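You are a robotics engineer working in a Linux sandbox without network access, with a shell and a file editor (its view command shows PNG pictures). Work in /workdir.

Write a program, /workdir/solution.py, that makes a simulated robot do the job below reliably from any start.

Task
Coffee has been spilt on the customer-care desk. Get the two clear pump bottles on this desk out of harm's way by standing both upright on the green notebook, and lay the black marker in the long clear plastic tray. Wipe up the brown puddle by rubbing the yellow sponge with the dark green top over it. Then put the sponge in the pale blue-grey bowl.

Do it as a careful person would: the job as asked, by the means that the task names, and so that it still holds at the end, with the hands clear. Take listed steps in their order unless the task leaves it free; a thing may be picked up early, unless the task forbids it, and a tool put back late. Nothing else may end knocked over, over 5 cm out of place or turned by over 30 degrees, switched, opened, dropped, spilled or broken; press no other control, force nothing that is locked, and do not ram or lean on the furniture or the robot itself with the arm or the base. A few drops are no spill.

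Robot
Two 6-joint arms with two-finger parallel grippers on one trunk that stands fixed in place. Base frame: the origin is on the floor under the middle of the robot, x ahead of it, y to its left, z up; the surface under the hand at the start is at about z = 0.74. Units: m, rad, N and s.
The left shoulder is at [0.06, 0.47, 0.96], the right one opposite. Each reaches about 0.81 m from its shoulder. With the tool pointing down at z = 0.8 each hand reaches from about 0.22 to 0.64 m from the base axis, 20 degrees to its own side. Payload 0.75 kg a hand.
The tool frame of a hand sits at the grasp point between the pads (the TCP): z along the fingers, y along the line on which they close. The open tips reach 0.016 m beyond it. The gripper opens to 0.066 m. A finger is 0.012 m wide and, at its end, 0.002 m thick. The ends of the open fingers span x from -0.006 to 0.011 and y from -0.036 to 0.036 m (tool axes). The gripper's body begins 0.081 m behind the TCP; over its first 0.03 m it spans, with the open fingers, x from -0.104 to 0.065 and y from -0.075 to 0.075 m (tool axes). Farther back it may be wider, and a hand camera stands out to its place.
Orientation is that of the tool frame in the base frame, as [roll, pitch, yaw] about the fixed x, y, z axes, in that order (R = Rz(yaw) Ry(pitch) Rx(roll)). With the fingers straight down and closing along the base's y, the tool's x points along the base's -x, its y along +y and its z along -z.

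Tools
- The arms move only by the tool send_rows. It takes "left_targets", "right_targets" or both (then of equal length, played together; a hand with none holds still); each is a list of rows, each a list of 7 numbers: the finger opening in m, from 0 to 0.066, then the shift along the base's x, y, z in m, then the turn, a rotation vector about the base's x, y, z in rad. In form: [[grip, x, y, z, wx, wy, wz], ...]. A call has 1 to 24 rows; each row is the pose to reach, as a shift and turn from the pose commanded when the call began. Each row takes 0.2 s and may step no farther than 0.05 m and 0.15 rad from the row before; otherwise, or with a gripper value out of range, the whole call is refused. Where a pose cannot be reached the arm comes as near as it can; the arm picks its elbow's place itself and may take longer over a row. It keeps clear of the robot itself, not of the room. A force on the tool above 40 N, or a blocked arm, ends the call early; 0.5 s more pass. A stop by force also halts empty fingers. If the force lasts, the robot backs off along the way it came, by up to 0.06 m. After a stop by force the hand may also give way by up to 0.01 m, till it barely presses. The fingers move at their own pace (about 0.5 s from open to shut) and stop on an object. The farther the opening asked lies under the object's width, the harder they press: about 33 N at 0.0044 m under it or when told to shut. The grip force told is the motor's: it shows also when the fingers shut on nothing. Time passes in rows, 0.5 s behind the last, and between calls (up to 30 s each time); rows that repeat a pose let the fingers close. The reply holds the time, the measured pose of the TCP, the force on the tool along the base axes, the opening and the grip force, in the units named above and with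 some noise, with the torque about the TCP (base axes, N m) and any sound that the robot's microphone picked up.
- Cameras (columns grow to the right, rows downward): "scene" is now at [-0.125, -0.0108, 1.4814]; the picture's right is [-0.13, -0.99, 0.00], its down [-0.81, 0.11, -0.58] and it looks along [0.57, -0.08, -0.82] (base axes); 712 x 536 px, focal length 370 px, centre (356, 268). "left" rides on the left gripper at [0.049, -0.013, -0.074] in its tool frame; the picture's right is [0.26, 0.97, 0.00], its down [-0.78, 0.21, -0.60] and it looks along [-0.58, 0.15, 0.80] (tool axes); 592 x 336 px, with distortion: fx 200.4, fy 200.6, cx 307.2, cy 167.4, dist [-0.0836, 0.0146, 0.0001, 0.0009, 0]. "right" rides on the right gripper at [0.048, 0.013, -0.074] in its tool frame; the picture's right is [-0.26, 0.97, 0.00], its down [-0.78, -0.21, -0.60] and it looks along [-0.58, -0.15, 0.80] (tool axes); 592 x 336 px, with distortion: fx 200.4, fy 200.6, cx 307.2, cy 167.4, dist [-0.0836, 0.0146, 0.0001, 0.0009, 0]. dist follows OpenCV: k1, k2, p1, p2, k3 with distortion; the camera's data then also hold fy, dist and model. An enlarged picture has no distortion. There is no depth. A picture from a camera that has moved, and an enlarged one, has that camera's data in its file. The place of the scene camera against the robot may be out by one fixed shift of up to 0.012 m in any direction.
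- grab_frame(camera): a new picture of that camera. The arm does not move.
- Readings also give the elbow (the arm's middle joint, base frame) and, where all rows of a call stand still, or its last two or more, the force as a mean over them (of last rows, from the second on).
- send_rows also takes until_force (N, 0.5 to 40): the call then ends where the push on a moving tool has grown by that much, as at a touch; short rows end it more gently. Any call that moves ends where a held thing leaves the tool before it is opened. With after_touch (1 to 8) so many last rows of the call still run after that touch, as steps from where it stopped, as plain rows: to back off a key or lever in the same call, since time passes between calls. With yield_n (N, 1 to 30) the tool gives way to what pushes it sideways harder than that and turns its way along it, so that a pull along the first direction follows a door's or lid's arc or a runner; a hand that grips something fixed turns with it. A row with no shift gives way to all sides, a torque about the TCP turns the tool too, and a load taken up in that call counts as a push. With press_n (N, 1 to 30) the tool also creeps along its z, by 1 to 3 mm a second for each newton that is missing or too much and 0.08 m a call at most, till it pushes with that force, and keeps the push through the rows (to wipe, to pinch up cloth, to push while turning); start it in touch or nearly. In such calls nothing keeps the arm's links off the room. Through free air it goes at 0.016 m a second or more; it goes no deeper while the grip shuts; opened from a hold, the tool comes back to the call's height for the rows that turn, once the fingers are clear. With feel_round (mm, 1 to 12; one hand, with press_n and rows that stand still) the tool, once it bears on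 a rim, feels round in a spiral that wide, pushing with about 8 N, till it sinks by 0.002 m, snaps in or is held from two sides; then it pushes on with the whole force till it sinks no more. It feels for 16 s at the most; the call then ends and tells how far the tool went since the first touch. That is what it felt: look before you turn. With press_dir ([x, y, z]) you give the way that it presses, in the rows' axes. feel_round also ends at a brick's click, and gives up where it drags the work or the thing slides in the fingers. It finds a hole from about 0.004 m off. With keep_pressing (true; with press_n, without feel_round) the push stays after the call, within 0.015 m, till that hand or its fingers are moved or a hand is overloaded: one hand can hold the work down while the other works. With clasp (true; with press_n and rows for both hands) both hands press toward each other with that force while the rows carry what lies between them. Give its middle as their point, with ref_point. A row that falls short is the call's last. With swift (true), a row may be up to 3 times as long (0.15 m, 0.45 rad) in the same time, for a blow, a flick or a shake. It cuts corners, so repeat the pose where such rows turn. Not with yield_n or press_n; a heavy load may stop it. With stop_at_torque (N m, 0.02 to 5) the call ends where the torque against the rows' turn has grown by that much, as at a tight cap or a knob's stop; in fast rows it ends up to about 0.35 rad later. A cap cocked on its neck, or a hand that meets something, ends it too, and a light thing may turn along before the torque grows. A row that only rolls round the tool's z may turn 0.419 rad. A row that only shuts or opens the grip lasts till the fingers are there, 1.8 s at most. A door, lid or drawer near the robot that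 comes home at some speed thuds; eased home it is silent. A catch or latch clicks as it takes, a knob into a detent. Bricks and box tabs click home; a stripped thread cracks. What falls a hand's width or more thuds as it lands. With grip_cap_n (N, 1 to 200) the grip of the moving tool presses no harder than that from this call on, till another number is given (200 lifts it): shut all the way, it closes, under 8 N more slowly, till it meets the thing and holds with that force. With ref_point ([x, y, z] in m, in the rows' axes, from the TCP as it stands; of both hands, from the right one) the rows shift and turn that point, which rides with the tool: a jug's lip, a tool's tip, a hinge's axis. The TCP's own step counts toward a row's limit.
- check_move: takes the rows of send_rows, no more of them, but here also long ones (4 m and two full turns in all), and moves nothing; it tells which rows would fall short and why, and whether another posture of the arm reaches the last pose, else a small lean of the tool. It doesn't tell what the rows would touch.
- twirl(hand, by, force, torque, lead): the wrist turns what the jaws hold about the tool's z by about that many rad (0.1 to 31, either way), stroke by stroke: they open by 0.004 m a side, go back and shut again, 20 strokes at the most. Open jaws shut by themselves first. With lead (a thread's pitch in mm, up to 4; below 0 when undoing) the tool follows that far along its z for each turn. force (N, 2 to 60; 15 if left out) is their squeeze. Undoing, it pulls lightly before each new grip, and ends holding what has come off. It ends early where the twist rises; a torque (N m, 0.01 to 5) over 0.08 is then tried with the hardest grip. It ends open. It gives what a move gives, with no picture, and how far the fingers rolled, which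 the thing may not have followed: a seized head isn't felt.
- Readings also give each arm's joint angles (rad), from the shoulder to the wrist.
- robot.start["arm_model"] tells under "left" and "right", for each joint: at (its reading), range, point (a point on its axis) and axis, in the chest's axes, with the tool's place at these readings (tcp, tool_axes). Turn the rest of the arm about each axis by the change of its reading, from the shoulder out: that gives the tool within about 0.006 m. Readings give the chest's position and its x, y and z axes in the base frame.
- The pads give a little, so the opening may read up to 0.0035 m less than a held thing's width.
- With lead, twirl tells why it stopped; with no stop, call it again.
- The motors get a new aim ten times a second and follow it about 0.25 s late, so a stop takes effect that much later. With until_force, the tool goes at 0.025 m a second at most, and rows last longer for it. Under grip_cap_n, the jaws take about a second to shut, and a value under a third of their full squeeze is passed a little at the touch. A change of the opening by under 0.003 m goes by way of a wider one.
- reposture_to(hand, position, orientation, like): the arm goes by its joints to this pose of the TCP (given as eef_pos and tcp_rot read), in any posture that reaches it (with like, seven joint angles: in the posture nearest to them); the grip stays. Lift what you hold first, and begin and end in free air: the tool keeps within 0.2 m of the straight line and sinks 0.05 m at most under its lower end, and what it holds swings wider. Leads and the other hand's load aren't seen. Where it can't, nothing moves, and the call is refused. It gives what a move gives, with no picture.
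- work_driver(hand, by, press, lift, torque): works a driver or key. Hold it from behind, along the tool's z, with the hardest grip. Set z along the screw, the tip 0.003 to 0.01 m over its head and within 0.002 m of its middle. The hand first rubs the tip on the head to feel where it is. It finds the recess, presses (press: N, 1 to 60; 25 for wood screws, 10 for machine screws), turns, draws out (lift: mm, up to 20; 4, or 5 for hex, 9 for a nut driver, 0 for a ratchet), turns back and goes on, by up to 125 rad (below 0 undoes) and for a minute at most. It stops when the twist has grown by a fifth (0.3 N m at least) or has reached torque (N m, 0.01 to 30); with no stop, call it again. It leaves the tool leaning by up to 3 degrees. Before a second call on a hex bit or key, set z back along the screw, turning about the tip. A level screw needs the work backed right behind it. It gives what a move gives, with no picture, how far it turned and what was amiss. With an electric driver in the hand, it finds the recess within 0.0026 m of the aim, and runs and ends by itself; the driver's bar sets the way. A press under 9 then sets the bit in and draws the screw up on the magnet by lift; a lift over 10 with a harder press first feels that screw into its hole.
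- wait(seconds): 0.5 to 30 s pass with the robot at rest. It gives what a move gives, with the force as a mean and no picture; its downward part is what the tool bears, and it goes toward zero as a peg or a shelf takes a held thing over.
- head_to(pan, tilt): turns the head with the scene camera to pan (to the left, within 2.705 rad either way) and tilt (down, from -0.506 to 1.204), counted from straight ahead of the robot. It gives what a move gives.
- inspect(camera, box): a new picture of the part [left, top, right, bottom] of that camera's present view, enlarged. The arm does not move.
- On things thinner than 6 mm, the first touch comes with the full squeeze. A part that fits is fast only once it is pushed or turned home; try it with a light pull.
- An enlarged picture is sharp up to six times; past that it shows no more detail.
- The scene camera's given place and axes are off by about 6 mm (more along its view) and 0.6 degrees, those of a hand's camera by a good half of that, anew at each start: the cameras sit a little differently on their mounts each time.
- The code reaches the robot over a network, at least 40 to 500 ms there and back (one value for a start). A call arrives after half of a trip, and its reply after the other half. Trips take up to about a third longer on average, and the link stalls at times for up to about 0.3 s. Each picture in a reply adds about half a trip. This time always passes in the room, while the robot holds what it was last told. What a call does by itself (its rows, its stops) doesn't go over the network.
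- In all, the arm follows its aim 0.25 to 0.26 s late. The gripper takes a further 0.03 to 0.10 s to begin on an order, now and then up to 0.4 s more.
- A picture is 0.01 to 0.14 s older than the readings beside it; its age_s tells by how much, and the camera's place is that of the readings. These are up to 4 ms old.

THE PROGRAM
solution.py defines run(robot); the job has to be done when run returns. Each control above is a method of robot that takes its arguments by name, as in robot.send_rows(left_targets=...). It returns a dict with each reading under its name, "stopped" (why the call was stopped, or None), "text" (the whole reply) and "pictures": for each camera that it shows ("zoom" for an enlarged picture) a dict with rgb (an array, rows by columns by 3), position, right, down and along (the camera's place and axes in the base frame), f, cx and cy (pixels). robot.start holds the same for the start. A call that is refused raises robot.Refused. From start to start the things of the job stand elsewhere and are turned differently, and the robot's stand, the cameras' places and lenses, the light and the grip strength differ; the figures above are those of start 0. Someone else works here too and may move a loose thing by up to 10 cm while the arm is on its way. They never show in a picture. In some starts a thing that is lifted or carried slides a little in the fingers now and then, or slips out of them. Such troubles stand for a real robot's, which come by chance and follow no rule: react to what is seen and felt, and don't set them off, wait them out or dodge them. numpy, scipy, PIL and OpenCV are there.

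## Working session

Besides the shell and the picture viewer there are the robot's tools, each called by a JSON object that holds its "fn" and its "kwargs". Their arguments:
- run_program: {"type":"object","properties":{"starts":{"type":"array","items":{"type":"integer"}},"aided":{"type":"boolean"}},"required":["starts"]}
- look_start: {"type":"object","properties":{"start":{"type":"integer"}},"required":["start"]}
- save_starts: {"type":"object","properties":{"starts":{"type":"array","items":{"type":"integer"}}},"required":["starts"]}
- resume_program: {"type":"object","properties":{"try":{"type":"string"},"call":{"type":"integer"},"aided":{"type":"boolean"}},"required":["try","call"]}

Start 0 reads:
time: 0.0
left_eef_pos: [0.3768, 0.6477, 1.0033]
left_tcp_rot: [-3.124, -0.03, -3.141]
left_ft_force: [0.7, 0.2, -0.3]
left_wrist_torque: [0.0, 0.02, 0.03]
left_finger_gap: 0.0659
left_gripper_force: 0.1
left_joint angles: [-0.511, 0.051, 0.0, 1.7, 0.0, 1.426, -0.511]
left_elbow: [0.125, 0.507, 1.257]
right_eef_pos: [0.3505, -0.2277, 1.0647]
right_tcp_rot: [-3.135, -0.009, 3.141]
right_ft_force: [1.1, -0.3, -0.5]
right_wrist_torque: [-0.01, -0.04, -0.05]
right_finger_gap: 0.0659
right_gripper_force: 0.0
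right_joint angles: [0.695, 0.072, 0.0, 1.468, 0.002, 1.614, 0.693]
right_elbow: [0.1218, -0.4179, 1.2551]
chest position: [-0.0, -0.0, 0.9599]
chest axes: [[1.0, -0.0004, 0.0], [0.0004, 1.0, 0.0], [0.0, 0.0, 1.0]]
head pan, tilt: [-0.131, 0.955]
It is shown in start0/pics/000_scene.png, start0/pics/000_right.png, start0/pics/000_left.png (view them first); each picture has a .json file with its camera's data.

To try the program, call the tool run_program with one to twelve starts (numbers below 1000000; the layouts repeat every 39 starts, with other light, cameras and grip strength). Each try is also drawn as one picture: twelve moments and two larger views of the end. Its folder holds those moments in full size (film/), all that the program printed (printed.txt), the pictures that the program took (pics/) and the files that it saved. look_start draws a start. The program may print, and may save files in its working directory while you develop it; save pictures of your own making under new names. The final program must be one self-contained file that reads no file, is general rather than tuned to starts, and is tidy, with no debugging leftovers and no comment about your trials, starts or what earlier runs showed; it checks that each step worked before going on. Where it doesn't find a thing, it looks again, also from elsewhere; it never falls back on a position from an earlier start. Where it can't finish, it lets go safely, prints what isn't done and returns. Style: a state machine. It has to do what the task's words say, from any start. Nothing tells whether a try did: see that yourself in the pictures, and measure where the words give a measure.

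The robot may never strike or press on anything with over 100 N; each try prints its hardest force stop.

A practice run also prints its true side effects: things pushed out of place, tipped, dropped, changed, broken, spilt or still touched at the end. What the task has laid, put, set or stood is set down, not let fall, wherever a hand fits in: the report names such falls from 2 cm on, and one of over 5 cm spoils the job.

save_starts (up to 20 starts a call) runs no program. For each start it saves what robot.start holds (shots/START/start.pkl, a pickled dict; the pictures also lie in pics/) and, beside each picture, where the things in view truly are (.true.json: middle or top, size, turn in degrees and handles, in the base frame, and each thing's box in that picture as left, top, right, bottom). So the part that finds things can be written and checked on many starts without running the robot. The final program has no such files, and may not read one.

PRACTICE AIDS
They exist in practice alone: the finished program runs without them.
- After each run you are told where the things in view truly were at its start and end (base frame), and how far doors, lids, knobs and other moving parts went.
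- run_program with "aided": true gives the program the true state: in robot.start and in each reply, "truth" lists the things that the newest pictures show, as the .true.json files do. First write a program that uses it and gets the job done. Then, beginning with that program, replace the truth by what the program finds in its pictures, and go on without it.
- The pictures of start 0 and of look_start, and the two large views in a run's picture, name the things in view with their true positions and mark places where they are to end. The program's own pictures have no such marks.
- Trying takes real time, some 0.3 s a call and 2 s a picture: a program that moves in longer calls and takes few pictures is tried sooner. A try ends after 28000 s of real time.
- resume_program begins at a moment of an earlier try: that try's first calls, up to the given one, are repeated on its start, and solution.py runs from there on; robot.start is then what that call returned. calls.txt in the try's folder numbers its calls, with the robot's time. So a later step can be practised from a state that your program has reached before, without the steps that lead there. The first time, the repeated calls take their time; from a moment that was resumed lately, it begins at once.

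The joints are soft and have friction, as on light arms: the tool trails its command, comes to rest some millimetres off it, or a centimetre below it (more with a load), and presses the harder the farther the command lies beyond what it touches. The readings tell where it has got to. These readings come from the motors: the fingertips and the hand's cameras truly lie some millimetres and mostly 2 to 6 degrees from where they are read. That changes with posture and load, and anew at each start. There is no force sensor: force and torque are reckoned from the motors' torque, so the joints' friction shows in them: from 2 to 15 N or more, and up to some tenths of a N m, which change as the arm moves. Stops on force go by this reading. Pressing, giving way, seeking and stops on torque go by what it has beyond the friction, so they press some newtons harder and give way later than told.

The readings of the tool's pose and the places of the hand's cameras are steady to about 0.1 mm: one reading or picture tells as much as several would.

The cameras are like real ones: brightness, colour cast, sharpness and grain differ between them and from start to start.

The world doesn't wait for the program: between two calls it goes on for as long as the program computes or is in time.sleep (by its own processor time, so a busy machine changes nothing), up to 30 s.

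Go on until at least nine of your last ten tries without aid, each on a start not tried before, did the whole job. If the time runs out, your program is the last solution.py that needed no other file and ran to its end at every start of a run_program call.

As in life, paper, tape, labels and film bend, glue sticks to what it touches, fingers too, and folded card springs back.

```bash
cd /workdir; ls -laR . | head -50; cat start0/pics/*.json; nproc; free -g; python3 -c "import cv2, scipy, numpy; print(cv2.__version__, scipy.__version__, numpy.__version__)"; pip list 2>/dev/null
```

```text
.:
total 16
drwxr-xr-x  4 agent agent 4096 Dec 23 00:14 .
drwxr-xr-x 22 root  root  4096 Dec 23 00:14 ..
drwxr-xr-x  2 agent agent 4096 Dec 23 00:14 pics
drwxr-xr-x  3 agent agent 4096 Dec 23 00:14 start0

./pics:
total 8
drwxr-xr-x 2 agent agent 4096 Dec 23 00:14 .
drwxr-xr-x 4 agent agent 4096 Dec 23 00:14 ..

./start0:
total 12
drwxr-xr-x 3 agent agent 4096 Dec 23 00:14 .
drwxr-xr-x 4 agent agent 4096 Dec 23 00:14 ..
drwxr-xr-x 2 agent agent 4096 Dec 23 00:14 pics

./start0/pics:
total 1172
drwxr-xr-x 2 agent agent   4096 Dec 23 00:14 .
drwxr-xr-x 3 agent agent   4096 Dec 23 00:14 ..
-rw-r--r-- 1 agent agent    273 Jan  1  1970 000_left.json
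-rw-r--r-- 1 agent agent 306949 Jan  1  1970 000_left.png
-rw-r--r-- 1 agent agent    279 Jan  1  1970 000_right.json
-rw-r--r-- 1 agent agent 325348 Jan  1  1970 000_right.png
-rw-r--r-- 1 agent agent    200 Jan  1  1970 000_scene.json
-rw-r--r-- 1 agent agent 542502 Jan  1  1970 000_scene.png
{"position": [0.3297, 0.6365, 1.0798], "right": [-0.2551, 0.9669, -0.0097], "down": [0.793, 0.215, 0.57], "along": [0.5532, 0.1377, -0.8216], "f": 200.4, "cx": 307.2, "cy": 167.4, "fy": 200.6, "dist": [-0.0836, 0.0146, 0.0001, 0.0009, 0], "model": "radial", "age_s": 0.034}{"position": [0.3023, -0.2138, 1.1384], "right": [0.2574, 0.9663, -0.0094], "down": [0.7807, -0.2022, 0.5913], "along": [0.5694, -0.1595, -0.8064], "f": 200.4, "cx": 307.2, "cy": 167.4, "fy": 200.6, "dist": [-0.0836, 0.0146, 0.0001, 0.0009, 0], "model": "radial", "age_s": 0.034}{"position": [-0.125, -0.0108, 1.4814], "right": [-0.1313, -0.9913, 0.0], "down": [-0.8092, 0.1071, -0.5776], "along": [0.5726, -0.0758, -0.8163], "f": 369.9, "cx": 356.0, "cy": 268.0, "age_s": 0.034}2
               total        used        free      shared  buff/cache   available
Mem:               3           0           3           0           0           3
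Swap:              0           0           0
4.12.0 1.16.1 2.3.5
```

View /workdir/start0/pics/000_scene.png

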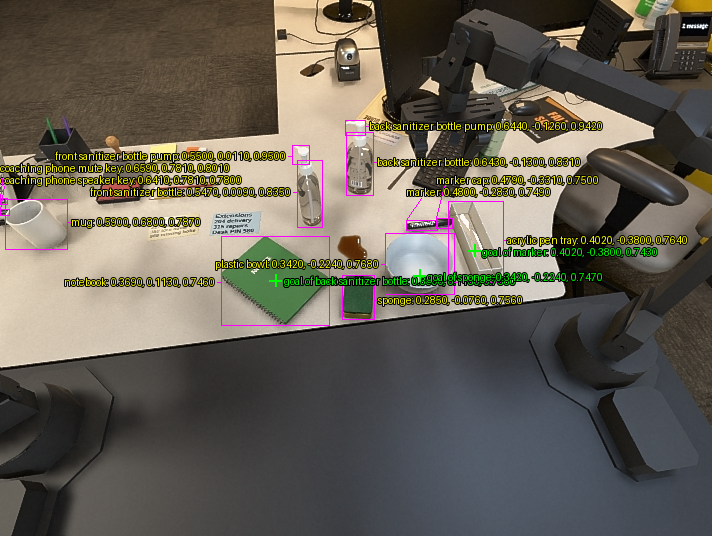

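View /workdir/start0/pics/000_right.png

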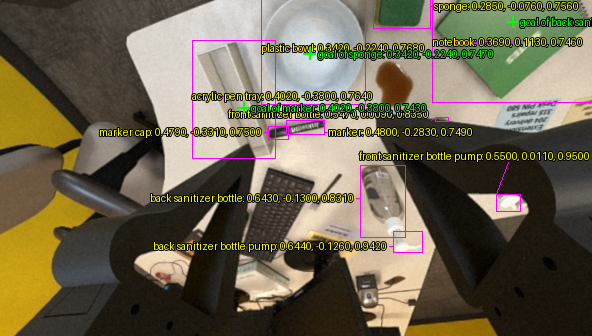

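View /workdir/start0/pics/000_left.png

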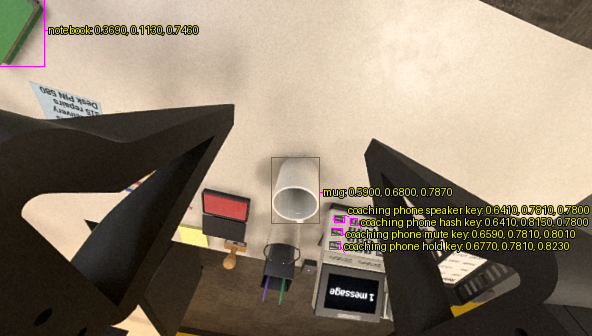

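{"fn": "save_starts", "kwargs": {"starts": [0,1,2,3,4,5,6,7,8,9,10,11,12,13,14,15,16,17,18,19]}}

```text
shots/0: start.pkl, pics/000_scene.true.json, pics/000_right.true.json, pics/000_left.true.json
shots/1: start.pkl, pics/000_scene.true.json, pics/000_right.true.json, pics/000_left.true.json
shots/2: start.pkl, pics/000_scene.true.json, pics/000_right.true.json, pics/000_left.true.json
shots/3: start.pkl, pics/000_scene.true.json, pics/000_right.true.json, pics/000_left.true.json
shots/4: start.pkl, pics/000_scene.true.json, pics/000_right.true.json, pics/000_left.true.json
shots/5: start.pkl, pics/000_scene.true.json, pics/000_right.true.json, pics/000_left.true.json
shots/6: start.pkl, pics/000_scene.true.json, pics/000_right.true.json, pics/000_left.true.json
shots/7: start.pkl, pics/000_scene.true.json, pics/000_right.true.json, pics/000_left.true.json
shots/8: start.pkl, pics/000_scene.true.json, pics/000_right.true.json, pics/000_left.true.json
shots/9: start.pkl, pics/000_scene.true.json, pics/000_right.true.json, pics/000_left.true.json
shots/10: start.pkl, pics/000_scene.true.json, pics/000_right.true.json, pics/000_left.true.json
shots/11: start.pkl, pics/000_scene.true.json, pics/000_right.true.json, pics/000_left.true.json
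shots/12: start.pkl, pics/000_scene.true.json, pics/000_right.true.json, pics/000_left.true.json
shots/13: start.pkl, pics/000_scene.true.json, pics/000_right.true.json, pics/000_left.true.json
shots/14: start.pkl, pics/000_scene.true.json, pics/000_right.true.json, pics/000_left.true.json
shots/15: start.pkl, pics/000_scene.true.json, pics/000_right.true.json, pics/000_left.true.json
shots/16: start.pkl, pics/000_scene.true.json, pics/000_right.true.json, pics/000_left.true.json
shots/17: start.pkl, pics/000_scene.true.json, pics/000_right.true.json, pics/000_left.true.json
shots/18: start.pkl, pics/000_scene.true.json, pics/000_right.true.json, pics/000_left.true.json
shots/19: start.pkl, pics/000_scene.true.json, pics/000_right.true.json, pics/000_left.true.json
```

{"fn": "save_starts", "kwargs": {"starts": [20,21,22,23,24,25,26,27,28,29,30,31,32,33,34,35,36,37,38]}}

```text
shots/20: start.pkl, pics/000_scene.true.json, pics/000_right.true.json, pics/000_left.true.json
shots/21: start.pkl, pics/000_scene.true.json, pics/000_right.true.json, pics/000_left.true.json
shots/22: start.pkl, pics/000_scene.true.json, pics/000_right.true.json, pics/000_left.true.json
shots/23: start.pkl, pics/000_scene.true.json, pics/000_right.true.json, pics/000_left.true.json
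shots/24: start.pkl, pics/000_scene.true.json, pics/000_right.true.json, pics/000_left.true.json
shots/25: start.pkl, pics/000_scene.true.json, pics/000_right.true.json, pics/000_left.true.json
shots/26: start.pkl, pics/000_scene.true.json, pics/000_right.true.json, pics/000_left.true.json
shots/27: start.pkl, pics/000_scene.true.json, pics/000_right.true.json, pics/000_left.true.json
shots/28: start.pkl, pics/000_scene.true.json, pics/000_right.true.json, pics/000_left.true.json
shots/29: start.pkl, pics/000_scene.true.json, pics/000_right.true.json, pics/000_left.true.json
shots/30: start.pkl, pics/000_scene.true.json, pics/000_right.true.json, pics/000_left.true.json
shots/31: start.pkl, pics/000_scene.true.json, pics/000_right.true.json, pics/000_left.true.json
shots/32: start.pkl, pics/000_scene.true.json, pics/000_right.true.json, pics/000_left.true.json
shots/33: start.pkl, pics/000_scene.true.json, pics/000_right.true.json, pics/000_left.true.json
shots/34: start.pkl, pics/000_scene.true.json, pics/000_right.true.json, pics/000_left.true.json
shots/35: start.pkl, pics/000_scene.true.json, pics/000_right.true.json, pics/000_left.true.json
shots/36: start.pkl, pics/000_scene.true.json, pics/000_right.true.json, pics/000_left.true.json
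shots/37: start.pkl, pics/000_scene.true.json, pics/000_right.true.json, pics/000_left.true.json
shots/38: start.pkl, pics/000_scene.true.json, pics/000_right.true.json, pics/000_left.true.json
```

```bash
cd /workdir; ls -R shots/0; python3 -m json.tool shots/0/pics/000_scene.true.json | tr -d ' \n' | sed 's/},{/},\n{/g'; echo; python3 -c "
import pickle, numpy as np
s=pickle.load(open('shots/0/start.pkl','rb'))
for k,v in s.items():
    if k=='pictures':
        for c,p in v.items():
            print(c,{a:(b if a!='rgb' else (b.shape,b.dtype)) for a,b in p.items()})
    else: print(repr(k),':',v)
"
```

```text
shots/0:
pics
start.pkl

shots/0/pics:
000_left.json
000_left.png
000_left.true.json
000_right.json
000_right.png
000_right.true.json
000_scene.json
000_scene.png
000_scene.true.json
{"time_s":0.0,"things":[{"name":"frontsanitizerbottle","centre":[0.547,0.009,0.835],"size":[0.062,0.051,0.19],"yaw":172.0,"tilt":0,"foot_top_z":[0.74,0.929],"box":[297,160,322,227]},
{"name":"notebook","centre":[0.369,0.113,0.746],"size":[0.155,0.21,0.013],"yaw":-45.0,"tilt":0,"foot_top_z":[0.74,0.753],"box":[221,236,329,325]},
{"name":"backsanitizerbottle","centre":[0.643,-0.13,0.831],"size":[0.072,0.056,0.182],"yaw":67.0,"tilt":0,"foot_top_z":[0.74,0.921],"box":[346,132,373,195]},
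{"name":"marker","centre":[0.48,-0.283,0.749],"size":[0.017,0.017,0.106],"yaw":-180.0,"tilt":89,"foot_top_z":[0.737,0.762],"box":[406,220,437,230]},
{"name":"acrylicpentray","top":[0.402,-0.38,0.743],"size":[0.204,0.048],"yaw":180.0},
{"name":"sponge","centre":[0.285,-0.076,0.756],"corners":[[0.322,-0.115,0.757],[0.335,-0.056,0.743],[0.247,-0.038,0.743],[0.235,-0.096,0.743]],"top_z":0.772,"box":[342,275,374,319]},
{"name":"plasticbowl","centre":[0.342,-0.224,0.768],"size":[0.156,0.152,0.056],"yaw":-165.0,"tilt":0,"foot_top_z":[0.74,0.796],"box":[385,233,454,294]},
{"name":"mug","centre":[0.59,0.68,0.787],"size":[0.116,0.078,0.095],"yaw":20.0,"tilt":0,"foot_top_z":[0.74,0.835],"handles":[[0.641,0.698,0.795]],"box":[5,199,67,249]},
{"name":"frontsanitizerbottlepump","centre":[0.55,0.011,0.95],"handles":[[0.547,0.009,0.961]],"moves":"slides","axis":[0.0,0.0,-1.0],"now":-0.0,"shut_open":[0.0,0.013],"box":[292,145,309,164]},
{"name":"backsanitizerbottlepump","centre":[0.644,-0.126,0.942],"handles":[[0.643,-0.13,0.953]],"moves":"slides","axis":[0.0,0.0,-1.0],"now":-0.0,"shut_open":[0.0,0.013],"box":[345,120,365,135]},
{"name":"acrylicpentray","centre":[0.402,-0.38,0.764],"size":[0.215,0.058,0.048],"yaw":180.0,"tilt":0,"foot_top_z":[0.74,0.788],"box":[448,201,503,282]},
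{"name":"markercap","centre":[0.479,-0.331,0.75],"size":[0.023,0.022,0.04],"yaw":-180.0,"tilt":89,"foot_top_z":[0.735,0.765],"box":[436,218,452,228]},
{"name":"coachingphonespeakerkey","centre":[0.641,0.781,0.78],"handles":[[0.64,0.781,0.781]],"moves":"slides","axis":[0.77,0.0,-0.64],"now":0.0,"shut_open":[0.0,0.002],"box":[0,209,9,215]},
{"name":"coachingphonemutekey","centre":[0.659,0.781,0.801],"handles":[[0.658,0.781,0.802]],"moves":"slides","axis":[0.77,0.0,-0.64],"now":0.0,"shut_open":[0.0,0.002],"box":[0,198,7,204]},
{"name":"coachingphoneholdkey","centre":[0.677,0.781,0.823],"handles":[[0.676,0.781,0.824]],"moves":"slides","axis":[0.77,0.0,-0.64],"now":0.0,"shut_open":[0.0,0.002]},
{"name":"coachingphonehashkey","centre":[0.641,0.815,0.78],"handles":[[0.64,0.815,0.781]],"moves":"slides","axis":[0.77,0.0,-0.64],"now":0.0,"shut_open":[0.0,0.002]}]}
'stopped' : None
'text' : time: 0.0
left_eef_pos: [0.3768, 0.6477, 1.0033]
left_tcp_rot: [-3.124, -0.03, -3.141]
left_ft_force: [0.7, 0.2, -0.3]
left_wrist_torque: [0.0, 0.02, 0.03]
left_finger_gap: 0.0659
left_gripper_force: 0.1
left_joint angles: [-0.511, 0.051, 0.0, 1.7, 0.0, 1.426, -0.511]
left_elbow: [0.125, 0.507, 1.257]
right_eef_pos: [0.3505, -0.2277, 1.0647]
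right_tcp_rot: [-3.135, -0.009, 3.141]
right_ft_force: [1.1, -0.3, -0.5]
right_wrist_torque: [-0.01, -0.04, -0.05]
right_finger_gap: 0.0659
right_gripper_force: 0.0
right_joint angles: [0.695, 0.072, 0.0, 1.468, 0.002, 1.614, 0.693]
right_elbow: [0.1218, -0.4179, 1.2551]
chest position: [-0.0, -0.0, 0.9599]
chest axes: [[1.0, -0.0004, 0.0], [0.0004, 1.0, 0.0], [0.0, 0.0, 1.0]]
head pan, tilt: [-0.131, 0.955]
'time' : 0.0
'left_eef_pos' : [0.3768, 0.6477, 1.0033]
'left_tcp_rot' : [-3.124, -0.03, -3.141]
'left_ft_force' : [0.7, 0.2, -0.3]
'left_wrist_torque' : [0.0, 0.02, 0.03]
'left_finger_gap' : 0.0659
'left_gripper_force' : 0.1
'left_joint angles' : [-0.511, 0.051, 0.0, 1.7, 0.0, 1.426, -0.511]
'left_elbow' : [0.125, 0.507, 1.257]
'right_eef_pos' : [0.3505, -0.2277, 1.0647]
'right_tcp_rot' : [-3.135, -0.009, 3.141]
'right_ft_force' : [1.1, -0.3, -0.5]
'right_wrist_torque' : [-0.01, -0.04, -0.05]
'right_finger_gap' : 0.0659
'right_gripper_force' : 0.0
'right_joint angles' : [0.695, 0.072, 0.0, 1.468, 0.002, 1.614, 0.693]
'right_elbow' : [0.1218, -0.4179, 1.2551]
'chest position' : [-0.0, -0.0, 0.9599]
'chest axes' : [[1.0, -0.0004, 0.0], [0.0004, 1.0, 0.0], [0.0, 0.0, 1.0]]
'head pan, tilt' : [-0.131, 0.955]
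scene {'position': array([-0.125 , -0.0108,  1.4814]), 'right': array([-0.1313, -0.9913,  0.    ]), 'down': array([-0.8092,  0.1071, -0.5776]), 'along': array([ 0.5726, -0.0758, -0.8163]), 'f': 369.9, 'cx': 356.0, 'cy': 268.0, 'age_s': 0.034, 'rgb': ((536, 712, 3), dtype('uint8'))}
right {'position': array([ 0.3023, -0.2138,  1.1384]), 'right': array([ 0.2574,  0.9663, -0.0094]), 'down': array([ 0.7807, -0.2022,  0.5913]), 'along': array([ 0.5694, -0.1595, -0.8064]), 'f': 200.4, 'cx': 307.2, 'cy': 167.4, 'fy': 200.6, 'dist': array([-0.0836,  0.0146,  0.0001,  0.0009,  0.    ]), 'model': 'radial', 'age_s': 0.034, 'rgb': ((336, 592, 3), dtype('uint8'))}
left {'position': array([0.3297, 0.6365, 1.0798]), 'right': array([-0.2551,  0.9669, -0.0097]), 'down': array([0.793, 0.215, 0.57 ]), 'along': array([ 0.5532,  0.1377, -0.8216]), 'f': 200.4, 'cx': 307.2, 'cy': 167.4, 'fy': 200.6, 'dist': array([-0.0836,  0.0146,  0.0001,  0.0009,  0.    ]), 'model': 'radial', 'age_s': 0.034, 'rgb': ((336, 592, 3), dtype('uint8'))}
'arm_model' : {'left': {'at': [-0.51225, 0.05096, 0.0, 1.69995, 0.0, 1.42611, -0.51191], 'range': [[-3.05433, 3.05433], [-1.81514, 1.22173], [0.0, 0.0], [0.03491, 3.10669], [-3.05433, 3.05433], [-1.8326, 2.19911], [-3.05433, 3.05433]], 'point': [[0.06, 0.47, -0.0481], [0.06, 0.47, 0.0], [0.06, 0.47, 0.0], [0.1252, 0.5066, 0.2966], [0.2967, 0.6031, 0.2608], [0.3824, 0.6513, 0.2429], [0.3792, 0.6495, 0.1382]], 'axis': [[0.0, 0.0, -1.0], [-0.4901, 0.8717, 0.0], [0.0, 0.0, 0.0], [-0.4901, 0.8717, 0.0], [-0.8576, -0.4822, 0.179], [-0.4901, 0.8717, 0.0], [0.0309, 0.0173, 0.9994]], 'slides': [False, False, False, False, False, False, False], 'tcp': [0.3763, 0.6478, 0.0432], 'tool_axes': [[-0.9995, -0.0008, 0.0301], [-0.0013, 0.9999, -0.0173], [-0.0301, -0.0173, -0.9994]]},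 'right': {'at': [0.69464, 0.07226, 0.0, 1.46712, 0.00122, 1.61478, 0.69324], 'range': [[-3.05433, 3.05433], [-1.81514, 1.22173], [0.0, 0.0], [0.03491, 3.10669], [-3.05433, 3.05433], [-1.8326, 2.19911], [-3.05433, 3.05433]], 'point': [[0.06, -0.47, -0.048], [0.06, -0.47, 0.0], [0.06, -0.47, 0.0], [0.1223, -0.4181, 0.2949], [0.2759, -0.2902, 0.3012], [0.3526, -0.2262, 0.3044], [0.3516, -0.2269, 0.1996]], 'axis': [[0.0, 0.0, 1.0], [-0.6401, 0.7683, 0.0], [0.0, 0.0, 0.0], [-0.6401, 0.7683, 0.0], [0.7679, 0.6398, 0.0315], [-0.6401, 0.7683, 0.0013], [-0.0104, -0.007, -0.9999]], 'slides': [False, False, False, False, False, False, False], 'tcp': [0.3506, -0.2276, 0.1046], 'tool_axes': [[-1.0, -0.0006, 0.0096], [-0.0007, 1.0, -0.007], [-0.0096, -0.007, -0.9999]]}}
```

View /workdir/shots/0/pics/000_scene.png

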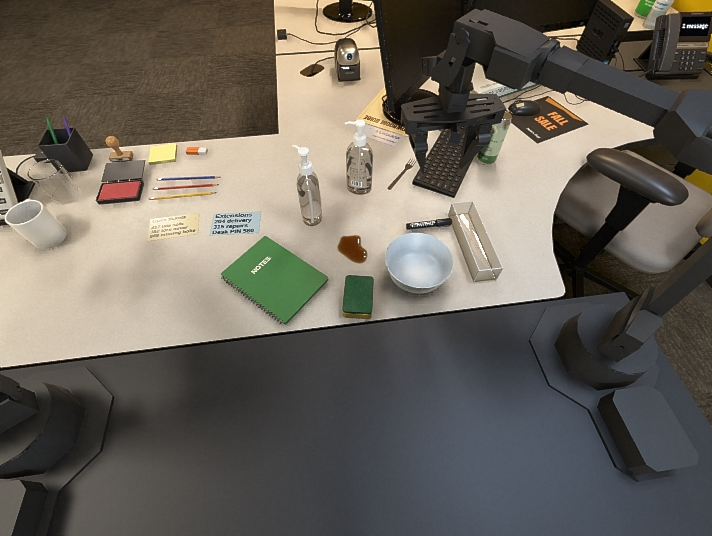

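```bash
cd /workdir; mkdir -p dev; cat > dev/common.py <<'E'
import json, pickle, numpy as np, cv2
def truth(s):
    d={}
    for c in ('scene','right','left'):
        for t in json.load(open(f'/workdir/shots/{s}/pics/000_{c}.true.json'))['things']:
            n=t['name']
            if 'centre' not in t: n+='_top'
            d.setdefault(n,t)
    return d
def start(s): return pickle.load(open(f'/workdir/shots/{s}/start.pkl','rb'))
E
cd dev; python3 - <<'E'
from common import *
names=set()
for s in range(39):
    t=truth(s); st=start(s); names|=set(t)
    def f(n):
        if n not in t: return 'NA'
        x=t[n]; return f"{x['centre'][0]:.2f},{x['centre'][1]:+.2f},{x.get('yaw',0):+4.0f}"
    print(s,'F',f('front sanitizer bottle'),'B',f('back sanitizer bottle'),'N',f('notebook'),'M',f('marker'),'T',f('acrylic pen tray'),'S',f('sponge'),'Bw',f('plastic bowl'))
print(names)
for s in range(39):
    t=truth(s); st=start(s)
    print(s,st['left_eef_pos'],st['right_eef_pos'],st['head pan, tilt'],st['chest position'],st['pictures']['scene']['position'],st['pictures']['scene']['f'],st['pictures']['right']['f'],t['notebook']['foot_top_z'],t['notebook']['size'],t['front sanitizer bottle']['size'])
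ims=[cv2.imread(f'../shots/{s}/pics/000_scene.png')[60:380,120:680] for s in range(39)]
for i,im in enumerate(ims): cv2.putText(im,str(i),(5,20),0,0.7,(0,255,255),2)
ims+= [ims[0]*0]*9
for k in range(4):
    cv2.imwrite(f'm{k}.png',np.vstack([np.hstack(ims[k*12+r*3:k*12+r*3+3]) for r in range(4)]))
E
```

```text
0 F 0.55,+0.01,+172 B 0.64,-0.13, +67 N 0.37,+0.11, -45 M 0.48,-0.28,-180 T 0.40,-0.38,+180 S 0.28,-0.08,  +0 Bw 0.34,-0.22,-165
1 F 0.58,+0.07,+168 B 0.63,-0.09, +42 N 0.37,+0.17,+132 M 0.53,-0.23,-180 T 0.45,-0.33,+180 S 0.37,-0.01,  +0 Bw 0.38,-0.18, +39
2 F 0.55,+0.08, +77 B 0.57,-0.08,-122 N 0.36,+0.24, +35 M 0.48,-0.23,-180 T 0.40,-0.33,+180 S 0.31,+0.02,  +0 Bw 0.34,-0.17,  +8
3 F 0.56,-0.03, -22 B 0.66,-0.10,+111 N 0.35,+0.15, -32 M 0.48,-0.33,-180 T 0.40,-0.43,+180 S 0.30,-0.07,  +0 Bw 0.35,-0.26,+168
4 F 0.51,+0.06,+128 B 0.61,+0.04,+180 N 0.40,+0.27,-162 M 0.48,-0.23,-180 T 0.40,-0.33,+180 S 0.33,+0.05,  +0 Bw 0.33,-0.17, -73
5 F 0.48,-0.06, +71 B 0.62,-0.10,+126 N 0.29,+0.14,-153 M 0.43,-0.28,-180 T 0.35,-0.38,+180 S 0.27,-0.05,  +0 Bw 0.29,-0.21, +87
6 F 0.51,-0.09,+101 B 0.68,-0.21,+103 N 0.34,+0.03, -87 M 0.48,-0.38,-180 T NA S 0.31,-0.14,  +0 Bw 0.34,-0.31,+180
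7 F 0.56,+0.02, +13 B 0.65,-0.12, +39 N 0.38,+0.13,+153 M 0.53,-0.28,-180 T 0.45,-0.38,+180 S 0.37,-0.06,  +0 Bw 0.37,-0.20, -84
8 F 0.56,-0.08, -80 B 0.61,-0.21,+179 N 0.39,+0.12,+166 M 0.48,-0.33,-180 T 0.40,-0.43,+180 S 0.29,-0.12,  +0 Bw 0.34,-0.26,+180
9 F 0.53,-0.00,+121 B 0.67,-0.14,+155 N 0.35,+0.11,+166 M 0.48,-0.28,-180 T 0.40,-0.38,+180 S 0.33,-0.07,  +0 Bw 0.34,-0.21,+180
10 F 0.48,+0.01,-108 B 0.48,-0.11, +86 N 0.31,+0.24, -78 M 0.43,-0.28,-180 T 0.35,-0.38,+180 S 0.27,+0.02,  +0 Bw 0.29,-0.23, +12
11 F 0.45,-0.04,  -4 B 0.58,-0.14, +45 N 0.33,+0.16, +63 M 0.43,-0.33,-180 T 0.35,-0.43,+180 S 0.27,-0.08,  +0 Bw 0.28,-0.27, +99
12 F 0.54,-0.08,+177 B 0.61,-0.16,  -6 N 0.35,+0.11, +83 M 0.48,-0.28,-180 T 0.40,-0.38,+180 S 0.27,-0.04,  +0 Bw 0.33,-0.23,  -7
13 F 0.51,-0.02,+166 B 0.60,-0.13,+119 N 0.30,+0.13,+171 M 0.43,-0.33,-180 T 0.35,-0.43,-180 S 0.26,-0.08,  +0 Bw 0.29,-0.27,  -6
14 F 0.52,+0.12,-175 B 0.62,+0.07, -32 N 0.31,+0.29, +84 M 0.48,-0.18,-180 T 0.40,-0.28,+180 S 0.26,+0.06,  +0 Bw 0.34,-0.11, -79
15 F 0.55,+0.06,+172 B 0.58,-0.03,+124 N 0.33,+0.30, -51 M 0.48,-0.23,-180 T 0.40,-0.33,+180 S 0.28,+0.07,  +0 Bw 0.32,-0.16, +88
16 F 0.49,-0.08,  -8 B 0.66,-0.11, +33 N 0.36,+0.12, -10 M 0.43,-0.33,-180 T 0.35,-0.43,+180 S 0.26,-0.08,  +0 Bw 0.27,-0.26, +83
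17 F 0.57,-0.04, +30 B 0.61,-0.14, +76 N 0.37,+0.18, +33 M 0.53,-0.33,-180 T 0.45,-0.43,+180 S 0.33,-0.12,  +0 Bw 0.39,-0.26,+180
18 F 0.51,-0.04,+163 B 0.63,-0.12, +29 N 0.33,+0.12, +63 M 0.43,-0.33,-180 T 0.35,-0.43,+180 S 0.26,-0.07,  +0 Bw 0.30,-0.25,  -9
19 F 0.47,-0.03,-144 B 0.62,-0.13, -23 N 0.29,+0.10, +21 M 0.43,-0.33,-180 T 0.35,-0.43,-180 S 0.25,-0.09,  +0 Bw 0.29,-0.27, +32
20 F 0.58,-0.04, +26 B 0.66,-0.14, -14 N 0.39,+0.16,-123 M 0.53,-0.33,-180 T 0.45,-0.43,+180 S 0.37,-0.09,  +0 Bw 0.40,-0.28, +98
21 F 0.51,-0.03, +43 B 0.53,-0.14, -42 N 0.34,+0.17, +76 M 0.43,-0.33,-180 T 0.35,-0.43,+180 S 0.25,-0.13,  +0 Bw 0.29,-0.26,+180
22 F 0.51,+0.01,  +3 B 0.62,-0.06, -11 N 0.34,+0.21, -57 M 0.48,-0.28,-180 T 0.40,-0.38,-180 S 0.31,-0.03,  +0 Bw 0.35,-0.22, +81
23 F 0.51,-0.05,  +4 B 0.60,-0.11,+117 N 0.33,+0.08, +61 M 0.48,-0.33,-180 T 0.40,-0.43,+180 S 0.31,-0.11,  +0 Bw 0.33,-0.27,-105
24 F 0.55,+0.03, +41 B 0.57,-0.15,-164 N 0.33,+0.18, +62 M 0.48,-0.23,-180 T 0.40,-0.33,+180 S 0.26,-0.00,  +0 Bw 0.34,-0.16,+180
25 F 0.55,+0.02,+177 B 0.56,-0.07, +23 N 0.33,+0.20, -58 M 0.48,-0.23,-180 T 0.40,-0.33,-180 S 0.28,-0.01,  +0 Bw 0.34,-0.16,-180
26 F 0.54,+0.08, +63 B 0.63,+0.05, -74 N 0.40,+0.33,-164 M 0.48,-0.18,-180 T 0.40,-0.28,-180 S 0.31,+0.09,  +0 Bw 0.36,-0.11, -12
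27 F 0.56,+0.07,+179 B 0.61,-0.05, +81 N 0.35,+0.27,+177 M 0.53,-0.23,-180 T 0.45,-0.33,+180 S 0.34,+0.01,  +0 Bw 0.38,-0.17,+105
28 F 0.48,-0.03, -77 B 0.62,-0.07,  -6 N 0.33,+0.14,  -1 M 0.43,-0.33,-180 T 0.35,-0.43,+180 S 0.27,-0.07,  +0 Bw 0.29,-0.26,+180
29 F 0.36,+0.40,+164 B 0.57,+0.41, -80 N 0.20,+0.32, -35 M 0.54,+0.14,-135 T 0.55,+0.02,-135 S 0.27,+0.18,  +0 Bw 0.40,+0.09, -68
30 F 0.59,-0.01, +93 B 0.67,-0.13,+125 N 0.43,+0.18, -66 M 0.53,-0.28,-180 T 0.45,-0.38,+180 S 0.30,-0.05,  +0 Bw 0.39,-0.21,+180
31 F 0.53,+0.01, +81 B 0.56,-0.14,+124 N 0.39,+0.20,+160 M 0.48,-0.28,-180 T 0.40,-0.38,+180 S 0.28,+0.01,  +0 Bw 0.34,-0.20,+154
32 F 0.53,+0.08, -86 B 0.56,-0.03,+129 N 0.32,+0.27,+149 M 0.48,-0.23,-180 T 0.40,-0.33,-180 S 0.29,+0.02,  +0 Bw 0.35,-0.15, +87
33 F 0.45,+0.02,+127 B 0.53,-0.10, -93 N 0.35,+0.20,  +5 M 0.43,-0.28,-180 T 0.35,-0.38,+180 S 0.31,+0.01,  +0 Bw 0.28,-0.23, -38
34 F 0.53,+0.12, +17 B 0.64,+0.09, +32 N 0.35,+0.30, -82 M 0.48,-0.18,-180 T 0.40,-0.28,-180 S 0.30,+0.07,  +0 Bw 0.34,-0.12, -63
35 F 0.57,-0.03,+177 B 0.62,-0.14,+170 N 0.35,+0.17,+169 M 0.53,-0.33,-180 T 0.45,-0.43,-180 S 0.33,-0.03,  +0 Bw 0.38,-0.24, +83
36 F 0.55,+0.31,+172 B 0.64,+0.24,+161 N 0.34,+0.46,-121 M 0.48,+0.02,-180 T 0.40,-0.08,-180 S 0.28,+0.26,  +0 Bw 0.34,+0.07, +59
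37 F 0.58,+0.00, -46 B 0.66,-0.10, -28 N 0.42,+0.10, +90 M 0.53,-0.28,-180 T 0.45,-0.38,+180 S 0.38,-0.04,  +0 Bw 0.39,-0.20,-178
38 F 0.56,+0.03,-161 B 0.55,-0.09,-101 N 0.36,+0.22,+124 M 0.48,-0.28,-180 T 0.40,-0.38,-180 S 0.28,-0.06,  +0 Bw 0.34,-0.21,-180
{'tab key', 'coaching phone zero key', 'marker', 'ticket card', 'acrylic pen tray_top', 'coaching phone hold key', 'front sanitizer bottle pump', 'plastic bowl', 'escape key', 'caps key', 'front sanitizer bottle', 'tick key', 'pencil', 'coaching phone nine key', 'alt key', 'notebook', 'back sanitizer bottle', 'coaching phone six key', 'sponge', 'acrylic pen tray', 'extension card', 'control key', 'mug', 'shift key', 'coaching phone mute key', 'function key', 'marker cap', 'coaching phone hash key', 'back sanitizer bottle pump', 'coaching phone speaker key'}
0 [0.3768, 0.6477, 1.0033] [0.3505, -0.2277, 1.0647] [-0.131, 0.955] [-0.0, -0.0, 0.9599] [-0.125  -0.0108  1.4814] 369.9 200.4 [0.74, 0.753] [0.155, 0.21, 0.013] [0.062, 0.051, 0.19]
1 [0.3368, 0.1107, 1.0419] [0.3459, -0.2357, 1.0604] [0.197, 0.991] [-0.0001, -0.0001, 0.96] [-0.1286  0.0157  1.4784] 314.6 200.4 [0.74, 0.753] [0.155, 0.21, 0.013] [0.062, 0.051, 0.19]
2 [0.3423, 0.6983, 1.0121] [0.3535, -0.2233, 1.0064] [-0.133, 0.744] [-0.0, -0.0, 0.9601] [-0.1115 -0.0127  1.5004] 267.1 200.4 [0.74, 0.753] [0.155, 0.21, 0.013] [0.062, 0.051, 0.19]
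3 [0.3438, 0.084, 0.9744] [0.3448, -0.3222, 1.0849] [-0.29, 0.857] [-0.0, 0.0001, 0.96] [-0.1212 -0.0256  1.4898] 314.0 200.4 [0.74, 0.753] [0.155, 0.21, 0.013] [0.062, 0.051, 0.19]
4 [0.3323, 0.1229, 1.0243] [0.2629, -0.1233, 1.0709] [0.187, 0.859] [-0.0001, -0.0, 0.9599] [-0.1192  0.0167  1.4897] 353.8 200.4 [0.74, 0.753] [0.155, 0.21, 0.013] [0.062, 0.051, 0.19]
5 [0.2891, 0.0252, 1.068] [0.3412, -0.2431, 1.0686] [-0.161, 0.955] [0.0001, -0.0001, 0.9602] [-0.1254 -0.0131  1.4814] 333.7 200.4 [0.74, 0.753] [0.155, 0.21, 0.013] [0.062, 0.051, 0.19]
6 [0.4021, 0.5843, 0.9387] [0.3356, -0.3252, 1.0579] [-0.339, 0.904] [-0.0001, -0.0001, 0.9602] [-0.1256 -0.0287  1.4857] 331.6 200.4 [0.74, 0.753] [0.155, 0.21, 0.013] [0.062, 0.051, 0.19]
7 [0.3418, 0.0923, 1.0295] [0.3496, -0.2298, 1.0828] [-0.3, 0.834] [-0.0, -0.0, 0.9601] [-0.1201 -0.0268  1.4919] 332.8 200.4 [0.74, 0.753] [0.155, 0.21, 0.013] [0.062, 0.051, 0.19]
8 [0.3534, 0.028, 1.0219] [0.4347, -0.3357, 0.9848] [-0.372, 0.962] [0.0001, -0.0002, 0.9601] [-0.1305 -0.0299  1.4809] 327.9 200.4 [0.74, 0.753] [0.155, 0.21, 0.013] [0.062, 0.051, 0.19]
9 [0.379, 0.6477, 1.0717] [0.3429, -0.2394, 1.0372] [-0.267, 0.803] [0.0001, -0.0, 0.9601] [-0.1174 -0.0245  1.4949] 344.2 200.4 [0.74, 0.753] [0.155, 0.21, 0.013] [0.062, 0.051, 0.19]
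10 [0.3339, 0.1169, 1.029] [0.3879, -0.2971, 1.0526] [0.04, 1.037] [0.0002, -0.0001, 0.9599] [-0.1305  0.0032  1.4749] 367.7 200.4 [0.74, 0.753] [0.155, 0.21, 0.013] [0.062, 0.051, 0.19]
11 [0.2866, 0.044, 1.0565] [0.4218, -0.3806, 1.0743] [-0.304, 0.787] [0.0, 0.0, 0.96] [-0.1175 -0.028   1.4962] 268.4 200.4 [0.74, 0.753] [0.155, 0.21, 0.013] [0.062, 0.051, 0.19]
12 [0.3454, 0.0785, 1.0065] [0.3524, -0.2722, 1.0407] [-0.211, 0.99] [-0.0002, 0.0001, 0.9599] [-0.1286 -0.0167  1.4786] 298.1 200.4 [0.74, 0.753] [0.155, 0.21, 0.013] [0.062, 0.051, 0.19]
13 [0.2872, 0.0433, 1.0817] [0.409, -0.3266, 1.0711] [-0.25, 0.824] [0.0002, -0.0, 0.9601] [-0.1182 -0.0227  1.4929] 352.6 200.4 [0.74, 0.753] [0.155, 0.21, 0.013] [0.062, 0.051, 0.19]
14 [0.3795, 0.1761, 0.9787] [0.337, -0.1093, 1.0513] [0.136, 0.958] [-0.0, -0.0, 0.96] [-0.1253  0.0112  1.4812] 285.7 200.4 [0.74, 0.753] [0.155, 0.21, 0.013] [0.062, 0.051, 0.19]
15 [0.3769, 0.1811, 0.9783] [0.2703, -0.1054, 1.0755] [0.002, 0.791] [-0.0, -0.0, 0.96] [-1.1340e-01  2.0000e-04  1.4959e+00] 339.1 200.4 [0.74, 0.753] [0.155, 0.21, 0.013] [0.062, 0.051, 0.19]
16 [0.351, 0.0488, 1.0104] [0.3555, -0.2703, 1.0178] [-0.34, 0.906] [-0.0, -0.0, 0.9601] [-0.1257 -0.0288  1.4856] 301.5 200.4 [0.74, 0.753] [0.155, 0.21, 0.013] [0.062, 0.051, 0.19]
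17 [0.3807, 0.6394, 1.0032] [0.4095, -0.306, 1.0765] [-0.012, 0.878] [0.0001, 0.0002, 0.9599] [-1.1890e-01 -1.1000e-03  1.4879e+00] 324.6 200.4 [0.74, 0.753] [0.155, 0.21, 0.013] [0.062, 0.051, 0.19]
18 [0.2869, 0.041, 1.038] [0.419, -0.4245, 1.0358] [-0.258, 0.822] [-0.0001, 0.0, 0.9601] [-0.1183 -0.0234  1.493 ] 292.6 200.4 [0.74, 0.753] [0.155, 0.21, 0.013] [0.062, 0.051, 0.19]
19 [0.3947, 0.6119, 1.0347] [0.4153, -0.3209, 1.0502] [-0.127, 0.815] [0.0, -0.0001, 0.96] [-0.1155 -0.0117  1.4937] 340.6 200.4 [0.74, 0.753] [0.155, 0.21, 0.013] [0.062, 0.051, 0.19]
20 [0.3792, 0.6394, 0.9728] [0.3846, -0.3116, 1.068] [-0.19, 0.75] [-0.0001, -0.0002, 0.96] [-0.1128 -0.0182  1.4998] 326.5 200.4 [0.74, 0.753] [0.155, 0.21, 0.013] [0.062, 0.051, 0.19]
21 [0.2879, 0.0369, 1.0724] [0.4038, -0.3931, 1.0828] [-0.166, 0.972] [-0.0001, -0.0001, 0.9601] [-0.1266 -0.0134  1.48  ] 317.1 200.4 [0.74, 0.753] [0.155, 0.21, 0.013] [0.062, 0.051, 0.19]
22 [0.338, 0.1049, 0.9912] [0.427, -0.3277, 0.9871] [-0.094, 0.838] [-0.0001, 0.0001, 0.9601] [-0.1167 -0.0085  1.4915] 285.4 200.4 [0.74, 0.753] [0.155, 0.21, 0.013] [0.062, 0.051, 0.19]
23 [0.3922, 0.6178, 1.0328] [0.4116, -0.4267, 1.0313] [-0.305, 0.895] [-0.0, -0.0001, 0.96] [-0.1242 -0.0261  1.4865] 332.3 200.4 [0.74, 0.753] [0.155, 0.21, 0.013] [0.062, 0.051, 0.19]
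24 [0.3365, 0.1112, 0.9978] [0.4561, -0.325, 0.9894] [-0.021, 0.824] [0.0001, 0.0001, 0.96] [-0.1153 -0.0019  1.4929] 283.4 200.4 [0.74, 0.753] [0.155, 0.21, 0.013] [0.062, 0.051, 0.19]
25 [0.3508, 0.6869, 1.017] [0.2655, -0.1165, 1.0753] [0.18, 0.848] [-0.0001, -0.0001, 0.96] [-0.1184  0.0162  1.4907] 296.1 200.4 [0.74, 0.753] [0.155, 0.21, 0.013] [0.062, 0.051, 0.19]
26 [0.3679, 0.199, 1.006] [0.3441, -0.0811, 1.0076] [-0.131, 0.96] [-0.0, -0.0002, 0.9598] [-0.1253 -0.0108  1.481 ] 266.2 200.4 [0.74, 0.753] [0.155, 0.21, 0.013] [0.062, 0.051, 0.19]
27 [0.3387, 0.7046, 1.0449] [0.3208, -0.1493, 1.0534] [-0.098, 0.948] [-0.0001, -0.0, 0.9601] [-0.1241 -0.0081  1.482 ] 359.5 200.4 [0.74, 0.753] [0.155, 0.21, 0.013] [0.062, 0.051, 0.19]
28 [0.3519, 0.0443, 1.0278] [0.3332, -0.2527, 1.0714] [-0.234, 0.915] [0.0, -0.0001, 0.9599] [-0.1237 -0.0198  1.4849] 346.9 200.4 [0.74, 0.753] [0.155, 0.21, 0.013] [0.062, 0.051, 0.19]
29 [0.3522, 0.44, 1.05] [0.2883, 0.0254, 0.9513] [0.454, 0.841] [-0.0, -0.0, 0.96] [-0.1257  0.0397  1.4912] 336.0 200.4 [0.74, 0.753] [0.155, 0.21, 0.013] [0.062, 0.051, 0.19]
30 [0.367, 0.6663, 1.0449] [0.4357, -0.2888, 1.009] [-0.065, 0.78] [0.0001, -0.0, 0.9601] [-0.113  -0.0061  1.4969] 310.8 200.4 [0.74, 0.753] [0.155, 0.21, 0.013] [0.062, 0.051, 0.19]
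31 [0.3411, 0.0957, 1.0197] [0.3739, -0.2484, 1.0346] [-0.262, 0.794] [-0.0001, 0.0001, 0.9601] [-0.1168 -0.0242  1.4955] 273.3 200.4 [0.74, 0.753] [0.155, 0.21, 0.013] [0.062, 0.051, 0.19]
32 [0.3347, 0.709, 1.0438] [0.4078, -0.2362, 0.9842] [0.14, 0.841] [0.0, 0.0001, 0.96] [-0.1174  0.0126  1.4912] 267.0 200.4 [0.74, 0.753] [0.155, 0.21, 0.013] [0.062, 0.051, 0.19]
33 [0.3462, 0.0732, 1.0232] [0.4263, -0.2456, 1.0111] [-0.009, 0.904] [0.0, -0.0001, 0.9598] [-1.2060e-01 -7.0000e-04  1.4857e+00] 360.8 200.4 [0.74, 0.753] [0.155, 0.21, 0.013] [0.062, 0.051, 0.19]
34 [0.4283, 0.2752, 0.9755] [0.2769, -0.0859, 1.055] [-0.12, 0.99] [-0.0, 0.0, 0.96] [-0.1275 -0.0096  1.4786] 307.6 200.4 [0.74, 0.753] [0.155, 0.21, 0.013] [0.062, 0.051, 0.19]
35 [0.3465, 0.074, 1.0374] [0.4595, -0.368, 0.9863] [-0.023, 0.82] [-0.0003, -0.0, 0.9601] [-0.1152 -0.0022  1.4932] 307.9 200.4 [0.74, 0.753] [0.155, 0.21, 0.013] [0.062, 0.051, 0.19]
36 [0.3229, 0.3212, 1.0407] [0.2875, 0.0345, 0.9513] [0.302, 0.993] [0.0, -0.0001, 0.96] [-0.1307  0.0238  1.4783] 318.2 200.4 [0.74, 0.753] [0.155, 0.21, 0.013] [0.062, 0.051, 0.19]
37 [0.3705, 0.6601, 1.0483] [0.3653, -0.2039, 1.0373] [0.058, 0.742] [-0.0001, 0.0, 0.9601] [-0.1108  0.0056  1.5005] 283.2 200.4 [0.74, 0.753] [0.155, 0.21, 0.013] [0.062, 0.051, 0.19]
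38 [0.3636, 0.6702, 1.0368] [0.4675, -0.3623, 0.9991] [-0.023, 0.972] [-0.0, -0.0002, 0.96] [-0.1255 -0.0019  1.48  ] 361.7 200.4 [0.74, 0.753] [0.155, 0.21, 0.013] [0.062, 0.051, 0.19]
```

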